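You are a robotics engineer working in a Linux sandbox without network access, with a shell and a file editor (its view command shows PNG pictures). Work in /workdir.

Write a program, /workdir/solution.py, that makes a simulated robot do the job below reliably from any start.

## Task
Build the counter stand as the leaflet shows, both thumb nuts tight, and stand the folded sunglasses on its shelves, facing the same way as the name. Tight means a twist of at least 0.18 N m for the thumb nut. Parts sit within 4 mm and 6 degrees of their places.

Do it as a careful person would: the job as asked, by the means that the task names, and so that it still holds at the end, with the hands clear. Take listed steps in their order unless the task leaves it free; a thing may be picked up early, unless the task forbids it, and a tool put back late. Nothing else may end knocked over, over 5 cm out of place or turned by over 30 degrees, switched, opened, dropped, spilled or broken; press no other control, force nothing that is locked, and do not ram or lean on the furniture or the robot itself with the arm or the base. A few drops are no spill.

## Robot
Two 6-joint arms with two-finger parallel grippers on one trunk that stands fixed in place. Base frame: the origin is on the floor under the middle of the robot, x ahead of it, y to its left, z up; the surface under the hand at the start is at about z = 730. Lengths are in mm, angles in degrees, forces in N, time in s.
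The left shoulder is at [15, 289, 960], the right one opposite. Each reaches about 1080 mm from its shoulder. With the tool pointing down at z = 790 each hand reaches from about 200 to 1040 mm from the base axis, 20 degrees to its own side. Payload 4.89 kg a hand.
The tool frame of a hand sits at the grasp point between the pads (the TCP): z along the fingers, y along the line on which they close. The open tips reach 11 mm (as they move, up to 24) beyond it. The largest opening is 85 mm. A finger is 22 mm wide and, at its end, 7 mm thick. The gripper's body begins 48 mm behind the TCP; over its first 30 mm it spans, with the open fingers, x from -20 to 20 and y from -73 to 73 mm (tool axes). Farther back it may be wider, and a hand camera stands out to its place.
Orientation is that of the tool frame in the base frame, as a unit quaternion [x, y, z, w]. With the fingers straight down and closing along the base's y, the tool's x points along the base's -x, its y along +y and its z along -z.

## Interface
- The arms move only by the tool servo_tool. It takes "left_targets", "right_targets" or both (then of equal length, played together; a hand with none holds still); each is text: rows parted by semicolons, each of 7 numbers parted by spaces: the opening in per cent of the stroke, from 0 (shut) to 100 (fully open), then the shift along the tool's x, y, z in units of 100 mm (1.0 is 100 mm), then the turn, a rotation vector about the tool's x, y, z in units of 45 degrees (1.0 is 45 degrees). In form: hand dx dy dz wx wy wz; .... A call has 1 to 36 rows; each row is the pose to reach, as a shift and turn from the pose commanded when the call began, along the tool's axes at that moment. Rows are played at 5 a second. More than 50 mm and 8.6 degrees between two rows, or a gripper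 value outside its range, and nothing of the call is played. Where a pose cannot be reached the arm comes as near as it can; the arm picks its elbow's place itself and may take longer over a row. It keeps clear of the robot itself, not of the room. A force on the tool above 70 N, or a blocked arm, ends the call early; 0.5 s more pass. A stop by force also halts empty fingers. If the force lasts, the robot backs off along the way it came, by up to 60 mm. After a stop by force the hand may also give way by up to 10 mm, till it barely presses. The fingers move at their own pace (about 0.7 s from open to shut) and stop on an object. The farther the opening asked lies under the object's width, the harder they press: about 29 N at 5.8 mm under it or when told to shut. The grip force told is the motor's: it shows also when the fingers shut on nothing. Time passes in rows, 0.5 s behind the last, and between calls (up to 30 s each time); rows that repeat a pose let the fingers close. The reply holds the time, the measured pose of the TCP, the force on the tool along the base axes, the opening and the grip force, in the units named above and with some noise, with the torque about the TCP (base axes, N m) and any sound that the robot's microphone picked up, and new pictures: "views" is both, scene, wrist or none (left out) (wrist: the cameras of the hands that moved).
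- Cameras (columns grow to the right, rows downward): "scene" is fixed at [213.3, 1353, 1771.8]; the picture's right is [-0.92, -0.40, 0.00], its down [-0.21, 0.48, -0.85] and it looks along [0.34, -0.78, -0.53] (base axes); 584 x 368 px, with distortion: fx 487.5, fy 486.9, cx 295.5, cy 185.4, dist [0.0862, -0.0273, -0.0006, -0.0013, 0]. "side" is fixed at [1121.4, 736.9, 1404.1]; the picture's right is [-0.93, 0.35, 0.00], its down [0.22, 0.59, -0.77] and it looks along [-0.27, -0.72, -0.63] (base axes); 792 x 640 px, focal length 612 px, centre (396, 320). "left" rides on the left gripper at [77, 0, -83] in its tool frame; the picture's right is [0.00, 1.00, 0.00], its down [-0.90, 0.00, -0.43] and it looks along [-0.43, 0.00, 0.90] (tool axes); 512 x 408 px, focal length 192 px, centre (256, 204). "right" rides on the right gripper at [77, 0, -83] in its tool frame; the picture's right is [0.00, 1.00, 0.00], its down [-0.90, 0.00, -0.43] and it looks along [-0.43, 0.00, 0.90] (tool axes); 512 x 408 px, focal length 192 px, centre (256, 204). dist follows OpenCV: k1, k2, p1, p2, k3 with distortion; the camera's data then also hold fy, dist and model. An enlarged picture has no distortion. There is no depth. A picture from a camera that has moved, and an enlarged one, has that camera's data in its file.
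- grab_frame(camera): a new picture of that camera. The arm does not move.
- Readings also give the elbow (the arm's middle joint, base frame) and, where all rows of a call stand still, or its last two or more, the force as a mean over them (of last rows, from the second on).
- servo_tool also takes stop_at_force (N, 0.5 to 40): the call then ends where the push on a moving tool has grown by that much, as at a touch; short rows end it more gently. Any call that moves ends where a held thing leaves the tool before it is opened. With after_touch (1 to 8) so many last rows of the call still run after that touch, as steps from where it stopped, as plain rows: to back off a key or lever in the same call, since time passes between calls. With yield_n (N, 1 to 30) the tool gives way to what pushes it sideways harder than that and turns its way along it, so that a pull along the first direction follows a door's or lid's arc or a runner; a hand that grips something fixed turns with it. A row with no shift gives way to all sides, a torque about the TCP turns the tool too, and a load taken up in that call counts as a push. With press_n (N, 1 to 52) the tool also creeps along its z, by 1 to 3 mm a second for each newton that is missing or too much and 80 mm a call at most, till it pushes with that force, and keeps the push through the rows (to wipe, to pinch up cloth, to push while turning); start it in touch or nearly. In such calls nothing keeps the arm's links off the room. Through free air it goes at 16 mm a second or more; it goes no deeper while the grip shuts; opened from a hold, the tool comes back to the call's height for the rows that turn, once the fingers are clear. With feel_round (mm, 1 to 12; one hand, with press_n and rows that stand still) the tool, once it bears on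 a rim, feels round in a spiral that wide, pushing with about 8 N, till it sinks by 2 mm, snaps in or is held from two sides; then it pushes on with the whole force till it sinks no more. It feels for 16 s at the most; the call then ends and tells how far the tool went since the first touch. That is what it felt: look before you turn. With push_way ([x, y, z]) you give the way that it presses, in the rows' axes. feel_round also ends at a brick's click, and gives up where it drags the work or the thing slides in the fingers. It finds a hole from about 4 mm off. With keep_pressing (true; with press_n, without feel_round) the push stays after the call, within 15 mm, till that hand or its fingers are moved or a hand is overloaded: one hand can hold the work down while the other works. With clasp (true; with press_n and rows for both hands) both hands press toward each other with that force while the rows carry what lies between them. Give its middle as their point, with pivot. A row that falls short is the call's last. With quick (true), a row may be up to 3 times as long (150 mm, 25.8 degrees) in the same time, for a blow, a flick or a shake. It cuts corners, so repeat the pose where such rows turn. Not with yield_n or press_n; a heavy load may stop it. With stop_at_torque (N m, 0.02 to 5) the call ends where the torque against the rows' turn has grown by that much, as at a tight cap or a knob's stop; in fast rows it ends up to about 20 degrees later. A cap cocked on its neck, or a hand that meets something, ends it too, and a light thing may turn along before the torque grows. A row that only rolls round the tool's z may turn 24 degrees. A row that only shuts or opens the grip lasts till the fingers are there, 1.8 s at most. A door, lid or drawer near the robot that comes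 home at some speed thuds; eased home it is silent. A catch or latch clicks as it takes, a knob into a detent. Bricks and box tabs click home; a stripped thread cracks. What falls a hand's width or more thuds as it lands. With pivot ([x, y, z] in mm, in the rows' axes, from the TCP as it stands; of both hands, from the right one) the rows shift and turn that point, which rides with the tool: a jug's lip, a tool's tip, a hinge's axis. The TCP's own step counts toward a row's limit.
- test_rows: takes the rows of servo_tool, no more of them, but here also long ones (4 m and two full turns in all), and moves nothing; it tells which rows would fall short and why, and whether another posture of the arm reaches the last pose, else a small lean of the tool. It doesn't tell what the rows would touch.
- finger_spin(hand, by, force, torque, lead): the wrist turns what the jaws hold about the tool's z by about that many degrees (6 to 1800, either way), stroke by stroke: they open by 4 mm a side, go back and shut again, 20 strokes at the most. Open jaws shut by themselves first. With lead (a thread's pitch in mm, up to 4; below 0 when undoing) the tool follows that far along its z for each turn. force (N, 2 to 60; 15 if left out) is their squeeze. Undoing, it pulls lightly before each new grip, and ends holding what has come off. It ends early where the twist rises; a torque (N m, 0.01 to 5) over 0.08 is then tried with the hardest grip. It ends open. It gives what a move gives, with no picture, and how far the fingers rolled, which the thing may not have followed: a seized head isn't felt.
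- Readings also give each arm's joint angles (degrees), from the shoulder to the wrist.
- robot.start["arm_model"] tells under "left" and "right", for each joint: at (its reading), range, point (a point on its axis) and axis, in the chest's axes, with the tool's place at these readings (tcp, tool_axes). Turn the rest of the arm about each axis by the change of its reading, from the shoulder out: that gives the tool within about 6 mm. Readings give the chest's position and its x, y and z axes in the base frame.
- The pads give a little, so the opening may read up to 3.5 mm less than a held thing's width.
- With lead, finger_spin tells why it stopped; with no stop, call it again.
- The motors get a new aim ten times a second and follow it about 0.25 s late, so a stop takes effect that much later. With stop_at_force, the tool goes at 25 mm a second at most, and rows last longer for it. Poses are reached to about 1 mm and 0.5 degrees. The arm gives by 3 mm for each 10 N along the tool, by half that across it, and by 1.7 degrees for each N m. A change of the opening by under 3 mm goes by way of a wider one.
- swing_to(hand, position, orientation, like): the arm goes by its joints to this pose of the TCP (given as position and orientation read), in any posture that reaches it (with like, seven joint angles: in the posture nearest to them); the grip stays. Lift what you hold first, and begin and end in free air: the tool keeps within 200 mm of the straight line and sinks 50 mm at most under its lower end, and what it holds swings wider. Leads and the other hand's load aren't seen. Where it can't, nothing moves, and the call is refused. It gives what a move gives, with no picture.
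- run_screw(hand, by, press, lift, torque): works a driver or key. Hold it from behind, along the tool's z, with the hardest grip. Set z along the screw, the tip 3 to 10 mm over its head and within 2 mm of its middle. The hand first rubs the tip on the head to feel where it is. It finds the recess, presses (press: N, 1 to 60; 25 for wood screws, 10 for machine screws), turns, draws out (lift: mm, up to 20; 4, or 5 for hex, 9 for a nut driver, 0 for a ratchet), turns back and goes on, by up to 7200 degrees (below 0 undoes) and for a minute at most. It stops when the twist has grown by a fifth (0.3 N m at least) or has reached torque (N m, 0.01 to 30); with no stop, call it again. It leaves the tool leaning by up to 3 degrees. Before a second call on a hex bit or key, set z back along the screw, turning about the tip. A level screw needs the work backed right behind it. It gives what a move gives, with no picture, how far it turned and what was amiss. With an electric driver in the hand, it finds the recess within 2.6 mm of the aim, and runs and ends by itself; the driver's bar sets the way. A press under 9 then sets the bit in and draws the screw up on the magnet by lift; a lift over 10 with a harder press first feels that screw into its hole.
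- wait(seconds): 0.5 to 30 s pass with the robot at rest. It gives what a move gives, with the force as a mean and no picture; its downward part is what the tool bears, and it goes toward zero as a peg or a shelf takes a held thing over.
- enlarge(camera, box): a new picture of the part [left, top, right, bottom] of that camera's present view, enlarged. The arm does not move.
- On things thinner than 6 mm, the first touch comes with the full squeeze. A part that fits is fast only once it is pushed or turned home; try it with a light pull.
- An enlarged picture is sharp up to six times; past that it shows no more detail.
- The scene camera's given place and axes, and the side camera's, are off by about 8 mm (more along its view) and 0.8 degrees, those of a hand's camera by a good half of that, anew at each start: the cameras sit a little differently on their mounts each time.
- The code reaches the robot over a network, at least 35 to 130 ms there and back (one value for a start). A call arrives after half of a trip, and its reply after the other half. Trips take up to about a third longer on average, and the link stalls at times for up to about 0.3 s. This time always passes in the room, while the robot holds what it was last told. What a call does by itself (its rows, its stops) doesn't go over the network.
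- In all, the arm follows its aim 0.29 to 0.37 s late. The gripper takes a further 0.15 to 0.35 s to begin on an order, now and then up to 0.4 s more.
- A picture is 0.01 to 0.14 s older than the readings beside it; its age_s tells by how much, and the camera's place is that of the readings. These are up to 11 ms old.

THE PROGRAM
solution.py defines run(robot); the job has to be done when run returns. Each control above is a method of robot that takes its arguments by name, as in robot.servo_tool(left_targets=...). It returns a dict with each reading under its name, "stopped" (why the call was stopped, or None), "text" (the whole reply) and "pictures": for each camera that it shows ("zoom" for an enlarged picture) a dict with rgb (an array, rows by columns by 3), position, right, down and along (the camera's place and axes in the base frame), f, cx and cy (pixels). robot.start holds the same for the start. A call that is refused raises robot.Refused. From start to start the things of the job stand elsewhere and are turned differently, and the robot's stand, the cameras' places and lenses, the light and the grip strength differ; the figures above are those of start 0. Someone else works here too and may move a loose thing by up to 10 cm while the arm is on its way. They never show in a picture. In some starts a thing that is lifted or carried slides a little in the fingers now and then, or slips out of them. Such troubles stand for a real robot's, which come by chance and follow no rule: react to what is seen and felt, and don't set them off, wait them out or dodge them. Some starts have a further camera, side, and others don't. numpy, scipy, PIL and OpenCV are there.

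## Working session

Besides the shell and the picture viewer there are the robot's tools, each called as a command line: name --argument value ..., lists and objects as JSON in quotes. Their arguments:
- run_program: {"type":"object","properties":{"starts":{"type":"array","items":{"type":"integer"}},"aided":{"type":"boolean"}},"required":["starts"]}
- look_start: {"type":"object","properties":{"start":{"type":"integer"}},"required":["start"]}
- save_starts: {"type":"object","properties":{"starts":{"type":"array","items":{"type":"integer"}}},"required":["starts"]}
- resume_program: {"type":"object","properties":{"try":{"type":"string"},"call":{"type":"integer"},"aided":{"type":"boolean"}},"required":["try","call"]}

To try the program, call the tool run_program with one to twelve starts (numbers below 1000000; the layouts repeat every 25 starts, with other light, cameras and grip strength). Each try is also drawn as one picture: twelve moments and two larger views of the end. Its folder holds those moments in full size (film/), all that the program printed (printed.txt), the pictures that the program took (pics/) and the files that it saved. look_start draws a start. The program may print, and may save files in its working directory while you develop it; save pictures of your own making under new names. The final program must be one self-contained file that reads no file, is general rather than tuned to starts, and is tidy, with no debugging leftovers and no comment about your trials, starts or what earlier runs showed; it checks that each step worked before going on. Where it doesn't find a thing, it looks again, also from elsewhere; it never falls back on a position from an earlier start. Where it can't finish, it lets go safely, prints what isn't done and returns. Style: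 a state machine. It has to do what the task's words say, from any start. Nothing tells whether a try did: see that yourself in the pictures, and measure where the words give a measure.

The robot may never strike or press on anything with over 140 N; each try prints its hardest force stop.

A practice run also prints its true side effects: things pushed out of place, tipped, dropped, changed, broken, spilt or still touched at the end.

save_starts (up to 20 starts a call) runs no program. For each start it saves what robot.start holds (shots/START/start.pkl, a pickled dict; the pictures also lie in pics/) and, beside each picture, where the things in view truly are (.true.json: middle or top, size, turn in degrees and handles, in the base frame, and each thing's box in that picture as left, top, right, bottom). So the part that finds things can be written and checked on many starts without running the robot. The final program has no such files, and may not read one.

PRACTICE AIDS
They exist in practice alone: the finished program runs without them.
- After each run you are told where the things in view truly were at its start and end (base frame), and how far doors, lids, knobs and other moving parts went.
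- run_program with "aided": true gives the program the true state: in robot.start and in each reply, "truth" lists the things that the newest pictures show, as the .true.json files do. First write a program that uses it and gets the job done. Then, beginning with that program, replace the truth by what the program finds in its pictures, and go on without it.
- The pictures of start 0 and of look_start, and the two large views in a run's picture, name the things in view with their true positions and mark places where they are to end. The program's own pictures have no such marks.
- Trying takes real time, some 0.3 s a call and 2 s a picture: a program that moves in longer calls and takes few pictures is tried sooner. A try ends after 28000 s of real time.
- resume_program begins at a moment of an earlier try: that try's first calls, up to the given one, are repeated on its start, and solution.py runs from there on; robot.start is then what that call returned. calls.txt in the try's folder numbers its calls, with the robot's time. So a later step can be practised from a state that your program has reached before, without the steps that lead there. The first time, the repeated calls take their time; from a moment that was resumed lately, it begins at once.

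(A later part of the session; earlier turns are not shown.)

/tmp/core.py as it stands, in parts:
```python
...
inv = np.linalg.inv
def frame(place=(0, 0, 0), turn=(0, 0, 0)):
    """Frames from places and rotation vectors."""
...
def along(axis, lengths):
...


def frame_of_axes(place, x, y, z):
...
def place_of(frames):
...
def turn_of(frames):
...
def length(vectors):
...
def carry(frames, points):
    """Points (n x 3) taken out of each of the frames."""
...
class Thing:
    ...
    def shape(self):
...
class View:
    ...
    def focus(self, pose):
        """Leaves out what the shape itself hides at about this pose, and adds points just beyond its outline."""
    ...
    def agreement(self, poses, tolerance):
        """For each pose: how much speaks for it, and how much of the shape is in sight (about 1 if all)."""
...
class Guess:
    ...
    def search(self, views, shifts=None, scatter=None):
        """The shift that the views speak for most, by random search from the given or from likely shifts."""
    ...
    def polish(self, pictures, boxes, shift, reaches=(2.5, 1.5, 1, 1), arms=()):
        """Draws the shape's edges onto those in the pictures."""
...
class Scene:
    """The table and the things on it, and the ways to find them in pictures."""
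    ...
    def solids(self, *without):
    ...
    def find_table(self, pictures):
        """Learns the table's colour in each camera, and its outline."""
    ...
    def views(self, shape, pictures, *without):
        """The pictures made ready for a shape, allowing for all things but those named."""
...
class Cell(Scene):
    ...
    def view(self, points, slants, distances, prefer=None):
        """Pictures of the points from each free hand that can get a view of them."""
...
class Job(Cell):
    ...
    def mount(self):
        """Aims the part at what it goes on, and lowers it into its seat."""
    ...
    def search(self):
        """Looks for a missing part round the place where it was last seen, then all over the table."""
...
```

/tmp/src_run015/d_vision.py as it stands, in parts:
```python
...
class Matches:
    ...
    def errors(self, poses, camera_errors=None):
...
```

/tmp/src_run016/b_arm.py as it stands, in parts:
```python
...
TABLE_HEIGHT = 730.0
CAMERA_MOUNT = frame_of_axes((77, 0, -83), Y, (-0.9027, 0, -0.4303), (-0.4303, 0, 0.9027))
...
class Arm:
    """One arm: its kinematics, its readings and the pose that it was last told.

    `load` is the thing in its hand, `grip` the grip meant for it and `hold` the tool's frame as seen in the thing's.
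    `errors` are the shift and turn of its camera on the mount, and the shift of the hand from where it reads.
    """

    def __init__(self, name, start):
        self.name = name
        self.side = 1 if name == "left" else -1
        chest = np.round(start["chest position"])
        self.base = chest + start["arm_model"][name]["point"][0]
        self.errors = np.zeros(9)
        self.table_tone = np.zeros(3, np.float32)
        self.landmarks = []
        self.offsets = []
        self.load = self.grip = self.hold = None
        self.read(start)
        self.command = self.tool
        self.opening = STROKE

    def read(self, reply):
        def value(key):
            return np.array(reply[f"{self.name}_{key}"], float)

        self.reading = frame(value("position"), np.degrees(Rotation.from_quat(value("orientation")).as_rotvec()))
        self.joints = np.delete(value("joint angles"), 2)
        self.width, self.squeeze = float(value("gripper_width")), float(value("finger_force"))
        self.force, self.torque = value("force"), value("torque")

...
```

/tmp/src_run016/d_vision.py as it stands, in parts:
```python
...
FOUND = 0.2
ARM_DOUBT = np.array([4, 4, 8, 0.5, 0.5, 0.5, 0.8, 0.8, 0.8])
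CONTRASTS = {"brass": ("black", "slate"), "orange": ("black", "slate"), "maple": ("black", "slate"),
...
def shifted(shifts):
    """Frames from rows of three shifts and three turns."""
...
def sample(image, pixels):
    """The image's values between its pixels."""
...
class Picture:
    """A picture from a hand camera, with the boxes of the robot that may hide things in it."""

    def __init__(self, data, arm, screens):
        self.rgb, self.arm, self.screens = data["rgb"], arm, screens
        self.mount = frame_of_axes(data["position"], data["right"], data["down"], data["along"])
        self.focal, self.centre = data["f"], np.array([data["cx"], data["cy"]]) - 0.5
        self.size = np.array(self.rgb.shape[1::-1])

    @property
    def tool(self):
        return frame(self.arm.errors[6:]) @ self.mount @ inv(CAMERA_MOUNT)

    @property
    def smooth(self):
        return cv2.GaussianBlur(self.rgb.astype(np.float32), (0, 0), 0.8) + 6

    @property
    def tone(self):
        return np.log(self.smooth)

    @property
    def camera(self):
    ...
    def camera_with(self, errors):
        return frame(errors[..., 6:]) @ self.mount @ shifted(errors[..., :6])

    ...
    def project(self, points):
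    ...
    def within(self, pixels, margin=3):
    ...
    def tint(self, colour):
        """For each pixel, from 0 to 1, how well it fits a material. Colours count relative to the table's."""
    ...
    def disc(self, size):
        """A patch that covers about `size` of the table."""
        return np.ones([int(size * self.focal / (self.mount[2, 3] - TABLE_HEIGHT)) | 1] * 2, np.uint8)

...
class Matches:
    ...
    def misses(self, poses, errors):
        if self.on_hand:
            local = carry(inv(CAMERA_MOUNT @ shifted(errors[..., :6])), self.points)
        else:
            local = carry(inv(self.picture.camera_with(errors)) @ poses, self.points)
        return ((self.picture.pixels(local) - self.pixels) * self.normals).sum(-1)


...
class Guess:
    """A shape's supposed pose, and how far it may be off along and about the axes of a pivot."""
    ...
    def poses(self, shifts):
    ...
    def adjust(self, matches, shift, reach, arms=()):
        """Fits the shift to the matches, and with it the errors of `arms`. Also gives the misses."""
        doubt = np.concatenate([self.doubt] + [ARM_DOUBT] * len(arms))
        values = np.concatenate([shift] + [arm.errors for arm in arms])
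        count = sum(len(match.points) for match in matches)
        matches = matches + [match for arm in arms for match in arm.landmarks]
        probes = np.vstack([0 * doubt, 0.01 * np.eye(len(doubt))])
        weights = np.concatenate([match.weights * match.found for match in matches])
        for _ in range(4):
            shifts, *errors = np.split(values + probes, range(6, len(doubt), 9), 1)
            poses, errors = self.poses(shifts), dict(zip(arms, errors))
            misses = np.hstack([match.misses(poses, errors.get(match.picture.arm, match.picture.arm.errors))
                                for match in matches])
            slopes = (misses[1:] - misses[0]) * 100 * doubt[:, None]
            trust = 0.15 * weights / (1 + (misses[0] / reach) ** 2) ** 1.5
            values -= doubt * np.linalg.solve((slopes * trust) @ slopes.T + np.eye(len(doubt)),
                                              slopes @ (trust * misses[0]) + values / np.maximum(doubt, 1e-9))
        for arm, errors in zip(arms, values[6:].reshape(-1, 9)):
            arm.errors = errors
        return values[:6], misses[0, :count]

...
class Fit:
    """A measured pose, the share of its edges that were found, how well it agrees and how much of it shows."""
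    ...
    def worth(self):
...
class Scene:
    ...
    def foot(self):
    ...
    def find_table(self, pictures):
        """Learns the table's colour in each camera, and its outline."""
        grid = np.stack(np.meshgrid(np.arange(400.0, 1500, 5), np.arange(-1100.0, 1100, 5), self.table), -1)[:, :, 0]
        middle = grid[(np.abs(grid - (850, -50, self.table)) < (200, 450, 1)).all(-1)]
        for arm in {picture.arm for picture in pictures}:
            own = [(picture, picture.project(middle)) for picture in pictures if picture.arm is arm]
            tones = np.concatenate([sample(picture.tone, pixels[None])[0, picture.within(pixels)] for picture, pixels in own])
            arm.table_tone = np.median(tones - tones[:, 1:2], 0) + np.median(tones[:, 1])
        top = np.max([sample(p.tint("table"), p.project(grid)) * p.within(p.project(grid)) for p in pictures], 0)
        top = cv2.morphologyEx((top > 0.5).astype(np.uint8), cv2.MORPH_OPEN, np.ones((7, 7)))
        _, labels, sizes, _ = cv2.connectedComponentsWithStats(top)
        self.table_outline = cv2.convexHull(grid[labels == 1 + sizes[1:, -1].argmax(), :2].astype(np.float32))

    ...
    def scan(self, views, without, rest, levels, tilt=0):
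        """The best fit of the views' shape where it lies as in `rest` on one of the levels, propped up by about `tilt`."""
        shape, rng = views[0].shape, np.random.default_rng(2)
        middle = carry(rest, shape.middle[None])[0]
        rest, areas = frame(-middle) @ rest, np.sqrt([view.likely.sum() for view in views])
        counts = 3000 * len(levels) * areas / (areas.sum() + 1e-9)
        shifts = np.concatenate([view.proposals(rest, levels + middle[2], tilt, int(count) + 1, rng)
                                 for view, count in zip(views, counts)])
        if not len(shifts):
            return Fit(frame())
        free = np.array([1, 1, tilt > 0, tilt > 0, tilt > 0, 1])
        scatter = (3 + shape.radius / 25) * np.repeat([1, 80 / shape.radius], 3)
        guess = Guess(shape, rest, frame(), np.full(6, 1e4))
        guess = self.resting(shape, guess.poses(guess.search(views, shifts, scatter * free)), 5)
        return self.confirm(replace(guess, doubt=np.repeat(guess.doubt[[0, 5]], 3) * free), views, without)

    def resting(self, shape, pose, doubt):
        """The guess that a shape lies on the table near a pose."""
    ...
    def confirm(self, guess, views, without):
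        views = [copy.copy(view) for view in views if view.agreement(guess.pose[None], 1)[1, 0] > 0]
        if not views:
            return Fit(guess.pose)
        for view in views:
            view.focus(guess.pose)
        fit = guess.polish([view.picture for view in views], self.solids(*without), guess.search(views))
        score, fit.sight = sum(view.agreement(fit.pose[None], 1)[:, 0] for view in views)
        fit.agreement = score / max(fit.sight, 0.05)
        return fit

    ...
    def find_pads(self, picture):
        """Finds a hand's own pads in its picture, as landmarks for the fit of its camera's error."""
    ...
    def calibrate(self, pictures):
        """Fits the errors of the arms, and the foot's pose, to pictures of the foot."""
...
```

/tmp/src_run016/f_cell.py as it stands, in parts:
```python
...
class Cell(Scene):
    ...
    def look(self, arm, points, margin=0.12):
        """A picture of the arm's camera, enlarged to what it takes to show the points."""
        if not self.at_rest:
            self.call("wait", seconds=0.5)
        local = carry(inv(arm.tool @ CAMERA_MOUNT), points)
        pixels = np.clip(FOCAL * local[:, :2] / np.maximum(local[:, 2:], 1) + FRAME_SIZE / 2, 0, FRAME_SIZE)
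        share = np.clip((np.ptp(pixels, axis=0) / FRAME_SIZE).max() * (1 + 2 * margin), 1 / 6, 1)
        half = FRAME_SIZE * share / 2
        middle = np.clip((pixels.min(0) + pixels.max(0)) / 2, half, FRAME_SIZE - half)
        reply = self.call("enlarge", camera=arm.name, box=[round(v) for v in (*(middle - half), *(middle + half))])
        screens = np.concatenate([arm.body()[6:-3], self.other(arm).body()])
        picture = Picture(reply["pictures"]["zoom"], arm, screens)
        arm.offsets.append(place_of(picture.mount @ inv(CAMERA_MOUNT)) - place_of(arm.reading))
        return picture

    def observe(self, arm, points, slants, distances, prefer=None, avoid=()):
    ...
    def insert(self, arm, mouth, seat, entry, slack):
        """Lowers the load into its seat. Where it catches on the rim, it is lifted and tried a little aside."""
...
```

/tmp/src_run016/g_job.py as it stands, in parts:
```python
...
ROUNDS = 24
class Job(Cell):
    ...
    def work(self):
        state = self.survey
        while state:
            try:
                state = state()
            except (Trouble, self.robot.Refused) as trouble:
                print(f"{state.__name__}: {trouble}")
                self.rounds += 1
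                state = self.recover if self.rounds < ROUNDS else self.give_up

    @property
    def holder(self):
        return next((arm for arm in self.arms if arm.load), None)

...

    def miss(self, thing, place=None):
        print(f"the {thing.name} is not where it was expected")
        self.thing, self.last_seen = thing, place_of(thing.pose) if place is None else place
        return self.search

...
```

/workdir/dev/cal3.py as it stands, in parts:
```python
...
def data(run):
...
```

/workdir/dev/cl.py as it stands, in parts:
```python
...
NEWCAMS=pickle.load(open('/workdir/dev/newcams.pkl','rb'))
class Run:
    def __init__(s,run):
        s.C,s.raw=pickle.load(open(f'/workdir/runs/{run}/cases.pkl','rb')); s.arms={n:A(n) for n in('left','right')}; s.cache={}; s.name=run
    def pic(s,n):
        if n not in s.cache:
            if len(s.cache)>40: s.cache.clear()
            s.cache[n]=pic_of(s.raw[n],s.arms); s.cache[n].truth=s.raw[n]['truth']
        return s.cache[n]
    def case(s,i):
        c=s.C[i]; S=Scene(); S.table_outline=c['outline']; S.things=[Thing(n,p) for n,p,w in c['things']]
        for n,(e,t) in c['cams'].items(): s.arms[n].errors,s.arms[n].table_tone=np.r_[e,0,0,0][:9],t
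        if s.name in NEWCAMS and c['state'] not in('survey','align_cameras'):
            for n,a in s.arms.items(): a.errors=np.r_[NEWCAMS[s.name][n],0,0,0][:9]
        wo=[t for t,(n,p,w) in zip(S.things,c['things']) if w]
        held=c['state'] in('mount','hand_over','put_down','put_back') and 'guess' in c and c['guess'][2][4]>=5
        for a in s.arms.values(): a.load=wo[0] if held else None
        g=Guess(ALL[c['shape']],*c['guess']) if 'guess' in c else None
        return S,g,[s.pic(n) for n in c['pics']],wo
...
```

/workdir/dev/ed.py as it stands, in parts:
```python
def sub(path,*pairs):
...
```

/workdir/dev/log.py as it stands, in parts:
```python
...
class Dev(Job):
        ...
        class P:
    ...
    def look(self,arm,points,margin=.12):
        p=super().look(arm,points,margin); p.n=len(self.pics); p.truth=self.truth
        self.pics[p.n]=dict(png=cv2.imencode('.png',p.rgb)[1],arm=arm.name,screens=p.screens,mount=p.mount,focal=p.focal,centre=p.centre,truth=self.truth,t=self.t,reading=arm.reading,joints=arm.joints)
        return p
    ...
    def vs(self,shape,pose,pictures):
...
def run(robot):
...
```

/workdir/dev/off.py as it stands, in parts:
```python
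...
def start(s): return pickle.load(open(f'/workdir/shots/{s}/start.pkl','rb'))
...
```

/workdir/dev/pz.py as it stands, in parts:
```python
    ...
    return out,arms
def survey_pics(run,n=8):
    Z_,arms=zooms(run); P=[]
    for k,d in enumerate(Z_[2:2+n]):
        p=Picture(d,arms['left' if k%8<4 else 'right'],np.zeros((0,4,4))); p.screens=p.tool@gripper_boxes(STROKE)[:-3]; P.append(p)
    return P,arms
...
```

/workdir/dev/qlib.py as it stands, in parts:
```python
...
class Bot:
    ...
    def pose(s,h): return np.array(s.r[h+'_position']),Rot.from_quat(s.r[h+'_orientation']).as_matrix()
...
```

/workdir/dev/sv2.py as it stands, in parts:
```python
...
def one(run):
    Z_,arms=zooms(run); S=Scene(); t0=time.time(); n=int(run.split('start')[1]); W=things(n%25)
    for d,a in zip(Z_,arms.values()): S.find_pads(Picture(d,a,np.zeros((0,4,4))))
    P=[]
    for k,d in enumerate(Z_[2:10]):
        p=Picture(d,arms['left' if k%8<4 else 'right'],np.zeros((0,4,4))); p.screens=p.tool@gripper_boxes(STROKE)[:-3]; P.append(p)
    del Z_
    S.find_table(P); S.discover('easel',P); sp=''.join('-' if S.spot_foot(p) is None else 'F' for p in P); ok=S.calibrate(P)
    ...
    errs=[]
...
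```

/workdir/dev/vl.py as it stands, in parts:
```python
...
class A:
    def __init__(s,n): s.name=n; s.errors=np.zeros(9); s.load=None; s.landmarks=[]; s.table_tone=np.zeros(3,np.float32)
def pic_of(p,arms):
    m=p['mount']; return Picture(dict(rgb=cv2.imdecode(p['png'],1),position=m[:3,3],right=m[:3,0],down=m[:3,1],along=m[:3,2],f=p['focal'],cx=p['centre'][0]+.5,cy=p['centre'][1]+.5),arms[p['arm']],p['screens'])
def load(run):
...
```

View /tmp/m.png

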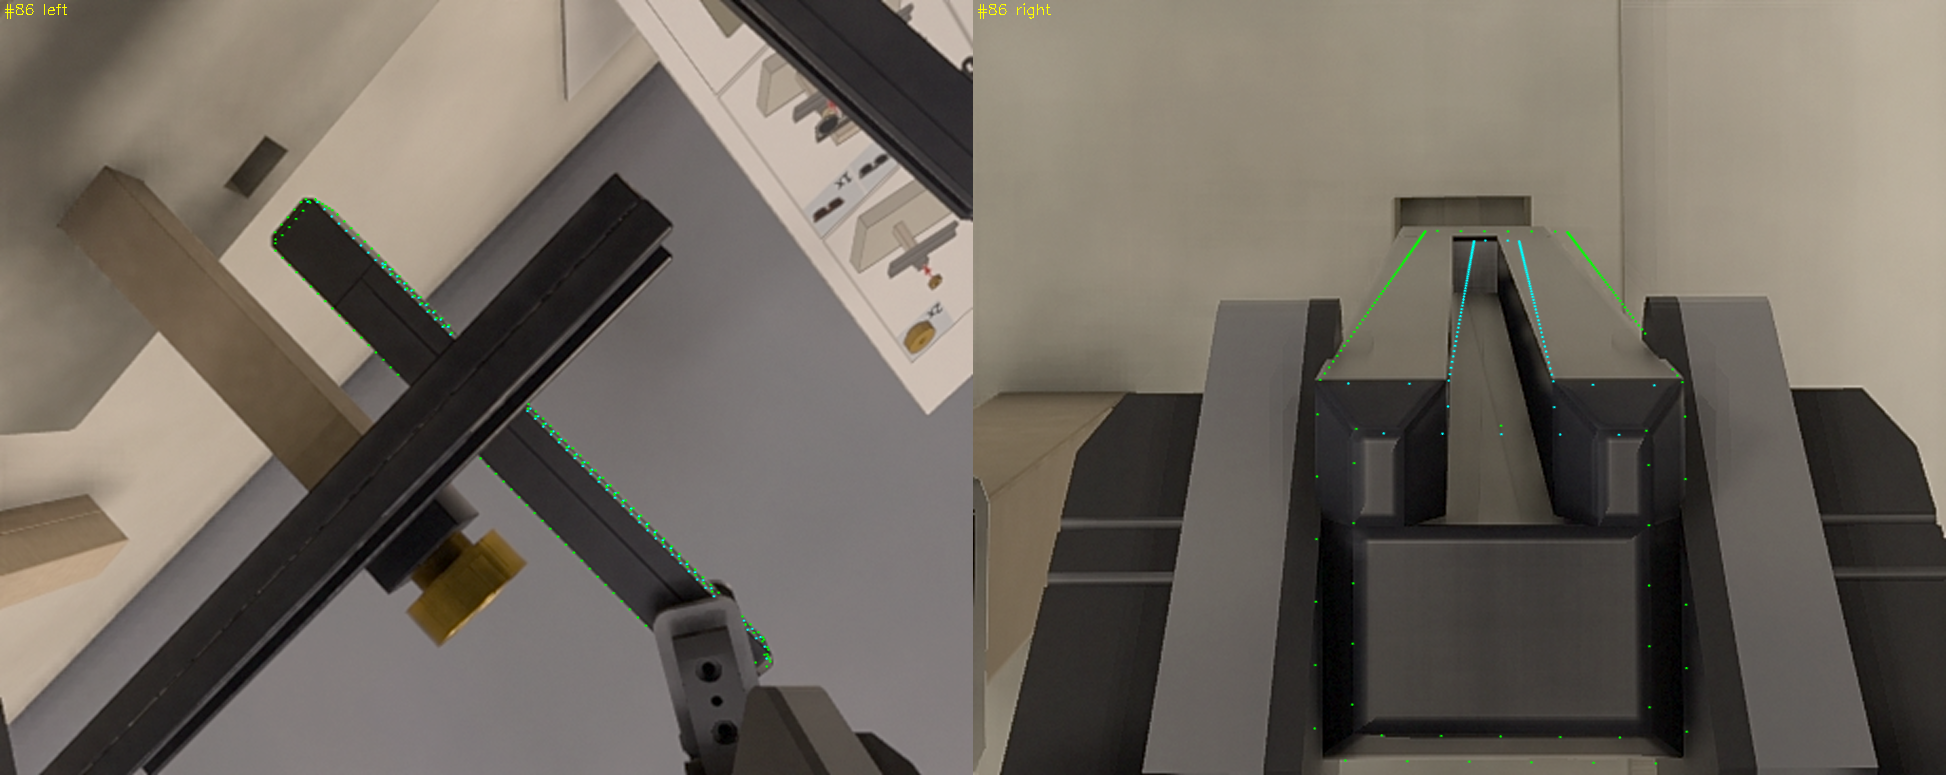

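```bash
cd /workdir; python - <<'E'
import sys; sys.path.insert(0,'dev')
from ed import sub
sub('src/b_arm.py',
("    `errors` are the shift and turn of its camera on the mount, and the shift of the hand from where it reads.\n","    `errors` are the shift and turn of its camera on the mount.\n"),
("self.errors = np.zeros(9)","self.errors = np.zeros(6)"),
("        self.offsets = []\n",""),
("self.reading = frame(value","self.tool = frame(value"),
('''    @property
    def tool(self):
        """The measured tool frame, made to agree with the places that the hand camera reports."""
        return frame(self.errors[6:] + (np.mean(self.offsets[-12:], 0) if self.offsets else 0)) @ self.reading

''',''))
sub('src/d_vision.py',
("ARM_DOUBT = np.array([4, 4, 8, 0.5, 0.5, 0.5, 0.8, 0.8, 0.8])","MOUNT_DOUBT = np.array([4, 4, 8, 0.5, 0.5, 0.5])"),
('''        self.rgb, self.arm, self.screens = data["rgb"], arm, screens
        self.mount = frame_of_axes(data["position"], data["right"], data["down"], data["along"])
''','''        self.rgb, self.arm, self.tool, self.screens = data["rgb"], arm, arm.tool, screens
'''),
('''    @property
    def tool(self):
        return frame(self.arm.errors[6:]) @ self.mount @ inv(CAMERA_MOUNT)

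''',''),
("return frame(errors[..., 6:]) @ self.mount @ shifted(errors[..., :6])","return self.tool @ CAMERA_MOUNT @ shifted(errors)"),
("(self.mount[2, 3] - TABLE_HEIGHT)","(self.camera[2, 3] - TABLE_HEIGHT)"),
('''        if self.on_hand:
            local = carry(inv(CAMERA_MOUNT @ shifted(errors[..., :6])), self.points)
        else:
            local = carry(inv(self.picture.camera_with(errors)) @ poses, self.points)
''','''        local = carry(inv(self.picture.camera_with(errors)) @ (self.picture.tool if self.on_hand else poses), self.points)
'''),
("[ARM_DOUBT] * len(arms)","[MOUNT_DOUBT] * len(arms)"),
("np.split(values + probes, range(6, len(doubt), 9), 1)","np.split(values + probes, 1 + len(arms), 1)"),
("values[6:].reshape(-1, 9)","values[6:].reshape(-1, 6)"),
('''        top = np.max([sample(p.tint("table"), p.project(grid)) * p.within(p.project(grid)) for p in pictures], 0)
        top = cv2.morphologyEx((top > 0.5).astype(np.uint8), cv2.MORPH_OPEN, np.ones((7, 7)))
''','''        votes = sum((sample(p.tint("table"), p.project(grid)) - 0.6) * p.within(p.project(grid)) for p in pictures)
        top = cv2.morphologyEx((votes > 0).astype(np.uint8), cv2.MORPH_OPEN, np.ones((7, 7)))
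'''))
sub('src/f_cell.py',
('''        picture = Picture(reply["pictures"]["zoom"], arm, screens)
        arm.offsets.append(place_of(picture.mount @ inv(CAMERA_MOUNT)) - place_of(arm.reading))
        return picture
''','''        return Picture(reply["pictures"]["zoom"], arm, screens)
'''))
sub('dev/log.py',("mount=p.mount,","mount=p.tool@CAMERA_MOUNT,"),(",reading=arm.reading,joints=arm.joints)",",new=True)"))
sub('dev/vl.py',("s.errors=np.zeros(9)","s.errors=np.zeros(6)"),
("    m=p['mount']; return Picture","    m=p['mount']; arms[p['arm']].tool=m@inv(CAMERA_MOUNT); return Picture"))
sub('dev/pz.py',("        p=Picture(d,arms['left' if k%8<4 else 'right'],np.zeros((0,4,4))); p.screens","        p=mkpic(d,arms['left' if k%8<4 else 'right']); p.screens"),
("def survey_pics(","def mkpic(d,arm):\n    arm.tool=frame_of_axes(d['position'],d['right'],d['down'],d['along'])@inv(CAMERA_MOUNT); return Picture(d,arm,np.zeros((0,4,4)))\ndef survey_pics("))
sub('dev/sv2.py',("S.find_pads(Picture(d,a,np.zeros((0,4,4))))","S.find_pads(mkpic(d,a))"),("p=Picture(d,arms['left' if k%8<4 else 'right'],np.zeros((0,4,4)));","p=mkpic(d,arms['left' if k%8<4 else 'right']);"),
("    errs=[]\n","    errs=[]; o=S.table_outline[:,0]; sp+=' x %d..%d y %d..%d area %.2f'%(o[:,0].min(),o[:,0].max(),o[:,1].min(),o[:,1].max(),cv2.contourArea(o)/1e6)\n"))
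sub('dev/cl.py',
("s.cache={}; s.name=run\n","""s.cache={}; s.name=run
        if not s.raw[0].get('new'):
            st=start(int(run.split('start')[1]))
            for h in s.arms:
                d=st['pictures'][h]; m=frame_of_axes(d['position'],d['right'],d['down'],d['along'])
                far={('4','right'):4.04,('12','right'):2.4}.get((run.split('start')[1],h),0)
                b=place_of(m@along(Z,-far)@inv(CAMERA_MOUNT))-place_of(Arm(h,st).tool)
                for p in s.raw.values():
                    if p['arm']==h: p['mount']=frame(-b)@p['mount']@along(Z,-far)
"""),
("np.r_[e,0,0,0][:9],t","e[:6],t"),
("a.errors=np.r_[NEWCAMS[s.name][n],0,0,0][:9]","a.errors=NEWCAMS[s.name][n][:6]"))
E
cd dev; cat > cal4.py <<'E'
from cl import *
import multiprocessing as mp
def one(run):
    R=Run(run); i=[i for i,c in enumerate(R.C) if c['kind']=='calibrate' and c['state']=='align_cameras'][0]; S,g,P,wo=R.case(i)
    for a in R.arms.values(): a.errors=np.zeros(6)
    for n in(0,1): S.find_pads(R.pic(n))
    S.calibrate(P[:8]); ok=S.calibrate(P)
    print(run,ok,*[a.errors.round(2) for a in R.arms.values()],vs('foot',S.foot.pose,P)[:4],flush=True)
    return run,{n:a.errors for n,a in R.arms.items()}
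if __name__=='__main__':
    runs=sorted(os.path.basename(os.path.dirname(p)) for pat in sys.argv[1].split(',') for p in glob.glob('/workdir/runs/'+pat+'/cases.pkl'))
    NEWCAMS.update(mp.Pool(2).map(one,runs,1)); pickle.dump(NEWCAMS,open('newcams.pkl','wb'))
E
time python cal4.py '014*,015*,016*'
```

```text
import 2.3
014_start10 True [ 2.14  3.28  2.63 -0.12  0.21 -0.1 ] [4.17 1.23 6.02 0.29 0.01 0.55] [ 0.53  0.63 -0.    0.46]
014_start12 True [ 0.47 -2.75 -1.43  0.03  0.   -0.61] [ -1.85   3.71 -10.51   0.18  -0.34  -0.16] [-0.3   0.1  -0.03  0.36]
014_start13 True [-1.61  5.63  3.34 -0.22 -0.1   0.36] [  0.07   0.66 -10.93  -0.11   0.06   0.01] [-0.12  0.24 -0.24  0.08]
014_start7 True [ 0.15  0.55  1.51  0.07  0.07 -0.08] [ 2.36  3.01 -2.16  0.1  -0.21 -0.39] [ 0.34 -0.32 -0.31 -0.58]
015_start1 True [ -0.79  -6.74 -11.03   0.25   0.04  -0.07] [-3.6   0.58 -6.92 -0.49  0.17 -0.38] [ 0.23 -0.41 -0.43 -0.32]
015_start11 True [ 0.53 -0.69  0.19  0.2   0.42  0.22] [-2.25 -4.72  0.93  0.11  0.04  0.34] [ 0.46  0.2  -0.01  0.28]
015_start15 True [ 3.14  1.02 -7.61  0.02  0.51 -0.08] [-0.22 -3.08  9.16 -0.14 -0.29 -0.09] [ 0.17  0.3   0.15 -0.36]
015_start16 True [ 1.18 -2.22  9.07 -0.12 -0.16  0.69] [-2.61 -0.74 -3.09 -0.58 -0.14  0.09] [-0.47  0.53 -0.03  0.48]
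015_start24 True [ 2.71 -3.5  -7.05  0.27  0.25 -0.04] [-0.39  5.21 -6.27 -0.11  0.08 -0.2 ] [ 0.59 -0.58 -0.25  0.45]
015_start17 True [-1.74 -0.24 -0.96  0.28 -0.16  0.23] [-4.61  0.86  0.92  0.01 -0.46  0.26] [ 0.34  0.57  0.07 -0.33]
015_start4 True [-0.66  1.73 -3.96  0.76  0.02  0.11] [ -1.88  -1.27 -10.87  -0.35   0.04   0.18] [-0.6   0.02  0.11 -0.01]
015_start5 True [-2.47 -2.11  4.76 -0.53  0.43  0.28] [-3.33  3.38 -1.84 -0.57  0.37 -0.44] [ 0.1  -0.53  0.04  0.18]
015_start9 True [ 1.46 -4.65  4.25  0.14  0.34 -0.01] [ 6.62  0.79 -0.32  0.39 -0.3   0.32] [0.63 0.41 0.26 0.4 ]
015_start8 True [-1.18  3.44  3.01 -0.15  0.    0.25] [ 0.71 -5.87  7.25 -0.3   0.08 -0.02] [ 0.36 -0.17 -0.42 -0.03]
016_start11 True [ 0.58 -0.74  0.18  0.15  0.4   0.23] [-2.16 -4.66  1.1   0.16  0.03  0.4 ] [ 0.35  0.08 -0.04  0.34]
016_start14 True [-0.03  3.    4.7   0.17  0.21 -0.03] [ 2.23 -1.41  0.95  0.06  0.34  0.18] [-0.04  0.14 -0.1   0.39]
016_start24 True [ 2.64 -3.48 -7.1   0.29  0.27 -0.07] [-0.37  5.2  -6.2  -0.1   0.08 -0.18] [ 0.57 -0.6  -0.3   0.47]
016_start4 True [-0.65  1.75 -3.94  0.78  0.03  0.13] [ -1.86  -1.2  -10.88  -0.32   0.03   0.18] [-0.56  0.08  0.12 -0.01]
real	1m49.193s
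user	3m28.611s
sys	0m1.535s
```

```bash
cd /workdir/dev; cat > b2.py <<'E'
from cl import *
import multiprocessing as mp
def one(run):
    R=Run(run); out=[]
    for i,c in enumerate(R.C):
        if c['kind']!='measure' or c['state'] in('survey','align_cameras','inspect') or c['shape']=='stud': continue
        S,g,P,wo=R.case(i); V=S.views(g.shape,P,*wo)
        V=[v for v in V if v.agreement(g.pose[None],1)[1,0]>0]
        if not V: continue
        for v in V: v.focus(g.pose)
        row=[]
        for sh in (g.search(V),np.zeros(6)):
            f=g.polish([v.picture for v in V],S.solids(*wo),sh); sc,f.sight=sum(v.agreement(f.pose[None],1)[:,0] for v in V); f.agreement=sc/max(f.sight,.05)
            e=vs(c['shape'],f.pose,P); d=inv(g.pivot)@f.pose@inv(g.pose)@g.pivot
            if e is not None: row.append((length(e[:3]),abs(e[4]-np.degrees(np.arccos(min(1,f.pose[2,2])))),f.quality,f.agreement,f.sight,((np.r_[place_of(d),turn_of(d)]/np.maximum(g.doubt,1e-3))**2).sum()))
        if row: out.append((run,i,c['state'],c['shape'],g.doubt[0],np.array(row)))
    return out
if __name__=='__main__':
    runs=sorted(os.path.basename(os.path.dirname(p)) for pat in sys.argv[1].split(',') for p in glob.glob('/workdir/runs/'+pat+'/cases.pkl'))
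    pickle.dump(sum(mp.Pool(2).map(one,runs,1),[]),open('/tmp/b2.pkl','wb'))
E
time python b2.py '015*,016*'
cat > /tmp/q.py <<'E'
import pickle,numpy as np
np.set_printoptions(precision=2,suppress=True,linewidth=170)
O=[o for o in pickle.load(open('/tmp/b2.pkl','rb')) if o[5][0,0]<15]; M=np.array([o[5] for o in O]); print(len(O))
def ev(name,pick):
    r=M[np.arange(len(M)),pick.astype(int)]; print(name,'median %.2f >1.5 %d >2 %d >3 %d tilt>2 %d'%(np.median(r[:,0]),(r[:,0]>1.5).sum(),(r[:,0]>2).sum(),(r[:,0]>3).sum(),(r[:,1]>2).sum()),'picked',pick.sum())
ev('search',np.zeros(len(M))); ev('zero',np.ones(len(M))); ev('q',M[:,1,2]>M[:,0,2]); ev('a',M[:,1,3]>M[:,0,3]); ev('q+a',M[:,1,2:4].sum(1)>M[:,0,2:4].sum(1)); ev('best',M[:,1,0]<M[:,0,0])
for o in O:
    if o[5][0,0]>2 or o[5][0,1]>2: print(*o[:5],o[5][0],o[5][1])
E
python /tmp/q.py
```

```text
import 2.2
946
search median 0.70 >1.5 95 >2 37 >3 13 tilt>2 16 picked 0.0
zero median 0.75 >1.5 174 >2 117 >3 63 tilt>2 38 picked 946.0
q median 0.70 >1.5 96 >2 37 >3 10 tilt>2 16 picked 370
a median 0.70 >1.5 93 >2 37 >3 12 tilt>2 16 picked 382
q+a median 0.70 >1.5 94 >2 37 >3 11 tilt>2 16 picked 373
best median 0.69 >1.5 77 >2 27 >3 9 tilt>2 19 picked 424
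015_start1 89 approach mirror 3.0 [2.42 1.98 0.88 0.6  0.37 0.51] [2.34 1.89 0.85 0.6  0.37 0.41]
015_start1 105 mount upright 1.0 [2.13 1.68 0.92 0.54 0.43 1.86] [2.15 1.69 0.91 0.53 0.43 1.88]
015_start1 106 mount upright 1.0 [2.05 1.18 0.96 0.44 0.33 1.07] [2.03 1.16 0.95 0.44 0.33 1.05]
015_start1 118 approach white glasses 3.0 [2.27 0.   0.77 0.67 0.75 0.16] [0.94 0.   0.72 0.67 0.75 0.07]
015_start1 123 release white glasses 3.0 [2.39 0.76 0.74 0.44 1.48 2.4 ] [1.68 0.35 0.72 0.39 1.44 0.36]
015_start15 101 mount mirror 4.0 [2.76 1.81 0.82 0.32 1.6  2.49] [1.24 0.36 0.85 0.32 1.56 0.93]
015_start16 44 mount long post 4.0 [2.5  0.6  0.88 0.76 1.66 1.55] [2.25 0.42 0.82 0.76 1.67 1.51]
015_start16 45 mount long post 12.0 [2.59 0.6  0.86 0.76 1.66 0.85] [2.32 0.42 0.84 0.76 1.67 1.07]
015_start16 47 release long post 3.0 [2.4  0.28 0.93 0.82 1.42 0.68] [1.55 0.47 0.89 0.83 1.42 0.86]
015_start16 75 mount shelf 1.0 [1.64 2.2  0.8  0.83 0.76 9.86] [3.8  2.66 0.49 0.49 0.81 0.42]
015_start16 95 take mirror 2.0 [2.8  1.47 0.96 0.63 0.36 2.08] [1.06 1.37 0.99 0.65 0.35 1.34]
015_start16 106 put_down board 4.0 [ 3.61 15.72  0.74  0.69  1.69  0.76] [ 3.65 15.69  0.74  0.69  1.69  0.74]
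015_start16 122 take white glasses 2.0 [3.12 0.   0.69 0.56 0.71 0.17] [3.1  0.   0.74 0.55 0.71 0.2 ]
015_start16 123 mount white glasses 4.0 [2.   1.16 0.69 0.26 1.45 1.61] [2.29 0.3  0.64 0.19 1.48 0.23]
015_start24 72 mount shelf 1.0 [ 1.16  2.13  0.75  0.77  0.46 10.69] [3.44 2.71 0.5  0.49 0.55 0.4 ]
015_start24 84 approach upright 3.0 [3.62 0.66 0.89 0.73 0.73 1.76] [3.69 0.68 0.89 0.73 0.73 1.8 ]
015_start24 85 take upright 2.0 [4.54 1.31 0.92 0.72 0.74 0.39] [4.49 1.28 0.91 0.71 0.74 0.36]
015_start5 61 search nut 3.0 [ 9.45 90.    0.61 -0.03  2.35 20.88] [21.94 90.    0.14 -0.71  2.35  0.3 ]
015_start5 79 approach upright 3.0 [2.06 1.11 0.96 0.38 0.72 0.81] [2.05 1.1  0.95 0.38 0.72 0.8 ]
015_start5 80 take upright 2.0 [2.13 1.34 0.95 0.37 0.73 0.04] [2.14 1.35 0.96 0.37 0.73 0.04]
015_start5 128 mount white glasses 4.0 [0.7  2.07 0.7  0.18 1.44 3.74] [1.58 0.55 0.6  0.03 1.48 0.58]
015_start5 130 mount shelf 1.0 [2.22 0.83 0.85 0.68 1.22 9.66] [3.61 0.09 0.72 0.55 1.22 3.36]
015_start8 62 search shelf 3.0 [ 14.49 170.14   0.72   0.75   4.38   0.16] [ 14.48 170.14   0.73   0.74   4.38   0.12]
015_start8 82 search nut 3.0 [4.6  0.   0.74 0.71 3.79 0.03] [4.6  0.   0.76 0.71 3.79 0.03]
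015_start8 104 mount shelf 1.0 [1.23 2.01 0.82 0.47 0.88 2.99] [1.21 2.06 0.84 0.47 0.88 2.9 ]
015_start8 108 mount shelf 1.0 [1.25 2.02 0.82 0.47 0.88 2.65] [1.24 2.07 0.81 0.47 0.88 2.56]
015_start8 112 mount shelf 1.0 [1.39 2.16 0.82 0.46 0.87 3.41] [1.38 2.16 0.82 0.46 0.87 3.4 ]
015_start9 85 approach upright 3.0 [2.32 0.36 0.87 0.5  0.49 0.05] [2.32 0.36 0.87 0.5  0.49 0.05]
015_start9 97 release mirror 3.0 [2.13 1.26 0.95 0.27 0.85 0.88] [1.89 0.56 0.95 0.26 0.85 0.18]
016_start11 67 mount shelf 1.0 [1.01 2.12 0.77 0.77 0.6  6.84] [3.03 2.55 0.47 0.52 0.62 0.53]
016_start11 85 mount upright 4.0 [2.61 0.56 0.83 0.72 1.23 0.56] [2.71 0.67 0.81 0.71 1.22 0.55]
016_start11 86 mount upright 12.0 [2.87 0.7  0.81 0.71 1.23 0.41] [2.94 0.91 0.81 0.69 1.22 0.57]
016_start11 89 approach mirror 3.0 [2.78 2.12 0.85 0.47 0.37 0.76] [0.43 2.55 0.67 0.42 0.52 0.19]
016_start11 90 take mirror 2.0 [2.9  2.09 0.94 0.59 0.49 0.04] [2.91 2.09 0.94 0.58 0.49 0.04]
016_start14 106 mount board 4.0 [1.76 3.75 0.78 0.82 1.66 1.11] [1.8  3.77 0.79 0.81 1.66 1.08]
016_start14 107 mount board 12.0 [1.76 3.73 0.78 0.82 1.66 1.07] [1.77 3.77 0.79 0.82 1.66 1.  ]
016_start14 121 approach white glasses 3.0 [5.86 0.   0.85 0.55 0.78 3.28] [1.66 0.   0.86 0.49 0.79 0.17]
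016_start14 123 mount white glasses 4.0 [2.15 0.35 0.76 0.32 1.37 1.62] [3.13 3.06 0.61 0.15 1.35 0.35]
016_start14 126 release white glasses 3.0 [2.09 0.57 0.73 0.38 1.65 1.58] [1.04 0.7  0.74 0.36 1.65 1.54]
016_start4 60 approach shelf 3.0 [4.11 0.74 0.91 0.9  1.06 2.76] [2.61 0.32 0.93 0.9  1.06 2.49]
016_start4 100 mount upright 4.0 [2.74 0.21 0.96 0.61 1.29 0.88] [2.66 0.24 0.97 0.61 1.29 0.86]
016_start4 101 mount upright 12.0 [2.2  0.34 0.96 0.6  1.29 0.65] [2.52 0.28 0.97 0.61 1.29 0.66]
016_start4 104 approach mirror 3.0 [3.15 1.18 0.87 0.49 0.48 2.78] [2.38 2.1  0.55 0.31 0.36 0.53]
016_start4 110 release mirror 3.0 [3.6  1.01 0.84 0.24 0.81 1.8 ] [0.76 0.18 0.89 0.2  0.72 0.09]
016_start4 111 approach mirror 3.0 [4.94 0.27 0.51 0.35 0.25 3.58] [4.75 1.3  0.57 0.31 0.18 0.08]
016_start4 112 take mirror 2.0 [4.66 1.81 0.93 0.63 0.2  2.47] [4.08 0.29 0.87 0.41 0.1  0.04]
016_start4 121 put_down board 4.0 [0.86 3.63 0.73 0.87 1.72 1.94] [0.99 3.68 0.73 0.86 1.72 1.72]
016_start4 122 put_down board 12.0 [0.87 3.61 0.74 0.87 1.72 1.85] [0.96 3.68 0.73 0.86 1.72 1.62]
real	6m18.345s
user	11m51.497s
sys	0m2.530s
```

```bash
cd /workdir; python - <<'E'
import sys; sys.path.insert(0,'dev')
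from ed import sub
sub('src/d_vision.py',
('''        if not len(shifts):
            return Fit(frame())
        free =''','''        free ='''),
('''        guess = Guess(shape, rest, frame(), np.full(6, 1e4))
        guess = self.resting(shape, guess.poses(guess.search(views, shifts, scatter * free)), 5)
        return self.confirm(replace(guess, doubt=np.repeat(guess.doubt[[0, 5]], 3) * free), views, without)
''','''        anywhere, fits = Guess(shape, rest, frame(), np.full(6, 1e4)), [Fit(frame())]
        while len(shifts) and len(fits) < 3 and fits[-1].worth < 0.4:
            best = anywhere.search(views, shifts, scatter * free)
            guess = self.resting(shape, anywhere.poses(best), 5)
            fits.append(self.confirm(replace(guess, doubt=np.repeat(guess.doubt[[0, 5]], 3) * free), views, without))
            shifts = shifts[length(shifts[:, :3] - best[:3]) > 2 * shape.radius]
        return max(fits, key=Fit.worth.fget)
'''),
('''        fit = guess.polish([view.picture for view in views], self.solids(*without), guess.search(views))
''','''        pictures, boxes = [view.picture for view in views], self.solids(*without)
        fit = max((guess.polish(pictures, boxes, shift) for shift in (guess.search(views), np.zeros(6))),
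                  key=lambda fit: fit.quality)
'''))
sub('src/g_job.py',
('''            self.rounds += 1
            if not self.plan or self.rounds >= ROUNDS:
                return self.give_up
            self.thing = plans[self.plan]
            return self.approach
''','''            self.rounds += 1 if self.plan else ROUNDS // 3
            if self.rounds >= ROUNDS:
                return self.give_up
            self.thing = plans[self.plan]
            return self.approach if self.plan else self.miss(self.thing, "is out of reach where it was seen")
'''),
('''    def miss(self, thing, place=None):
        print(f"the {thing.name} is not where it was expected")
        self.thing, self.last_seen = thing, place_of(thing.pose) if place is None else place
''','''    def miss(self, thing, finding="is not where it was expected"):
        print(f"the {thing.name} {finding}")
        self.thing, self.last_seen = thing, place_of(thing.pose)
'''))
E
grep -n "miss(" src/*.py; cd dev; time python sv2.py '014*,015*,016*'
```

```text
src/g_job.py:98:            return self.approach if self.plan else self.miss(self.thing, "is out of reach where it was seen")
src/g_job.py:114:                return self.miss(thing)
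src/g_job.py:133:            return self.miss(thing)
src/g_job.py:269:        return self.choose if found else self.miss(thing)
src/g_job.py:279:                return self.miss(self.done.pop(step))
src/g_job.py:283:    def miss(self, thing, finding="is not where it was expected"):
import 2.4
014_start1 --FF--F- x 600..1310 y -610..620 area 0.80 True things 15 worst 1.5 white glasses lacking [] 34s rss 161
014_start10 --F---F- x 595..1300 y -625..250 area 0.55 True things 11 worst 342.3 mirror lacking ['block', 'short post', 'long post', 'upright'] 46s rss 171
014_start11 --F---F- x 605..1310 y -620..610 area 0.86 True things 15 worst 2.5 block lacking [] 37s rss 173
014_start12 --FF--F- x 605..1295 y -610..620 area 0.80 True things 15 worst 2.4 board lacking [] 35s rss 171
014_start13 --FF--FF x 590..1290 y -715..520 area 0.81 True things 15 worst 3.9 board lacking [] 39s rss 181
014_start15 --FF--FF x 595..1295 y -720..505 area 0.82 True things 15 worst 2.3 mirror lacking [] 33s rss 180
014_start17 ---F---F x 600..1300 y -710..520 area 0.82 True things 15 worst 2.3 board lacking [] 31s rss 191
014_start4 --F---F- x 610..1305 y -710..520 area 0.85 True things 15 worst 2.2 nut lacking [] 30s rss 192
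014_start5 --F---FF x 595..1455 y -715..520 area 0.95 True things 15 worst 3.5 board lacking [] 38s rss 202
014_start7 --FF--F- x 600..1295 y -615..620 area 0.85 True things 15 worst 2.5 board lacking [] 36s rss 200
014_start8 --FF--F- x 595..1295 y -675..565 area 0.85 True things 15 worst 3.5 mirror lacking [] 31s rss 212
014_start9 --F---F- x 605..1305 y -725..515 area 0.83 True things 15 worst 2.5 mirror lacking [] 32s rss 210
015_start1 --FF--F- x 600..1310 y -615..620 area 0.80 True things 15 worst 1.5 foot lacking [] 30s rss 221
015_start11 --F---F- x 605..1310 y -620..610 area 0.86 True things 15 worst 1.9 block lacking [] 31s rss 220
015_start15 --FF--FF x 595..1295 y -720..505 area 0.82 True things 15 worst 2.0 mirror lacking [] 30s rss 230
015_start16 --F---F- x 595..1290 y -615..620 area 0.85 True things 15 worst 2.9 shelf lacking [] 34s rss 229
015_start17 ---F---F x 600..1300 y -710..520 area 0.81 True things 15 worst 2.8 mirror lacking [] 30s rss 240
015_start24 --F---F- x 600..1290 y -665..565 area 0.83 True things 15 worst 3.8 board lacking [] 28s rss 238
015_start4 --F---F- x 610..1305 y -710..520 area 0.85 True things 15 worst 2.4 nut lacking [] 29s rss 253
015_start5 --F---FF x 595..1460 y -715..520 area 0.95 True things 15 worst 3.2 board lacking [] 33s rss 249
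015_start8 --FF--F- x 595..1295 y -675..565 area 0.85 True things 15 worst 3.1 mirror lacking [] 35s rss 259
015_start9 --F---F- x 605..1305 y -725..515 area 0.82 True things 15 worst 2.5 mirror lacking [] 36s rss 258
016_start11 --F---F- x 605..1310 y -620..610 area 0.86 True things 15 worst 2.2 block lacking [] 31s rss 269
016_start14 --F---F- x 595..1300 y -625..615 area 0.87 True things 15 worst 2.8 board lacking [] 35s rss 267
016_start24 --F---F- x 600..1290 y -665..565 area 0.83 True things 15 worst 3.3 board lacking [] 34s rss 279
016_start4 --F---F- x 610..1305 y -710..520 area 0.85 True things 15 worst 2.1 nut lacking [] 29s rss 284
real	7m35.021s
user	14m35.963s
sys	0m2.497s
```

```bash
cd /workdir/dev; cat > /tmp/q.py <<'E'
import sys; sys.path.insert(0,'/workdir/dev')
from pz import *
ims=[]
for run in ('014_start10','015_start5','016_start24','014_start12'):
    P,arms=survey_pics(run); S=Scene(); S.find_table(P)
    grid = np.stack(np.meshgrid(np.arange(400.0, 1500, 5), np.arange(-1100.0, 1100, 5), 730.), -1)[:, :, 0]
    T=np.array([sample(p.tint("table"), p.project(grid))*p.within(p.project(grid)) for p in P]); W=np.array([p.within(p.project(grid)) for p in P])
    for m in (T.max(0),T.sum(0)/np.maximum(W.sum(0),1)):
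        ims.append(cv2.cvtColor((m*255).astype(np.uint8),cv2.COLOR_GRAY2BGR))
row=np.hstack(ims)
P,arms=survey_pics('014_start10'); P2,_=survey_pics('015_start5')
r2=np.hstack([cv2.resize(p.rgb[:,:,::-1],(440,350)) for p in P[:3]+[P2[5]]])
cv2.imwrite('/tmp/m.png',np.vstack([row,r2]))
E
python /tmp/q.py
```

```text
import 1.7
```

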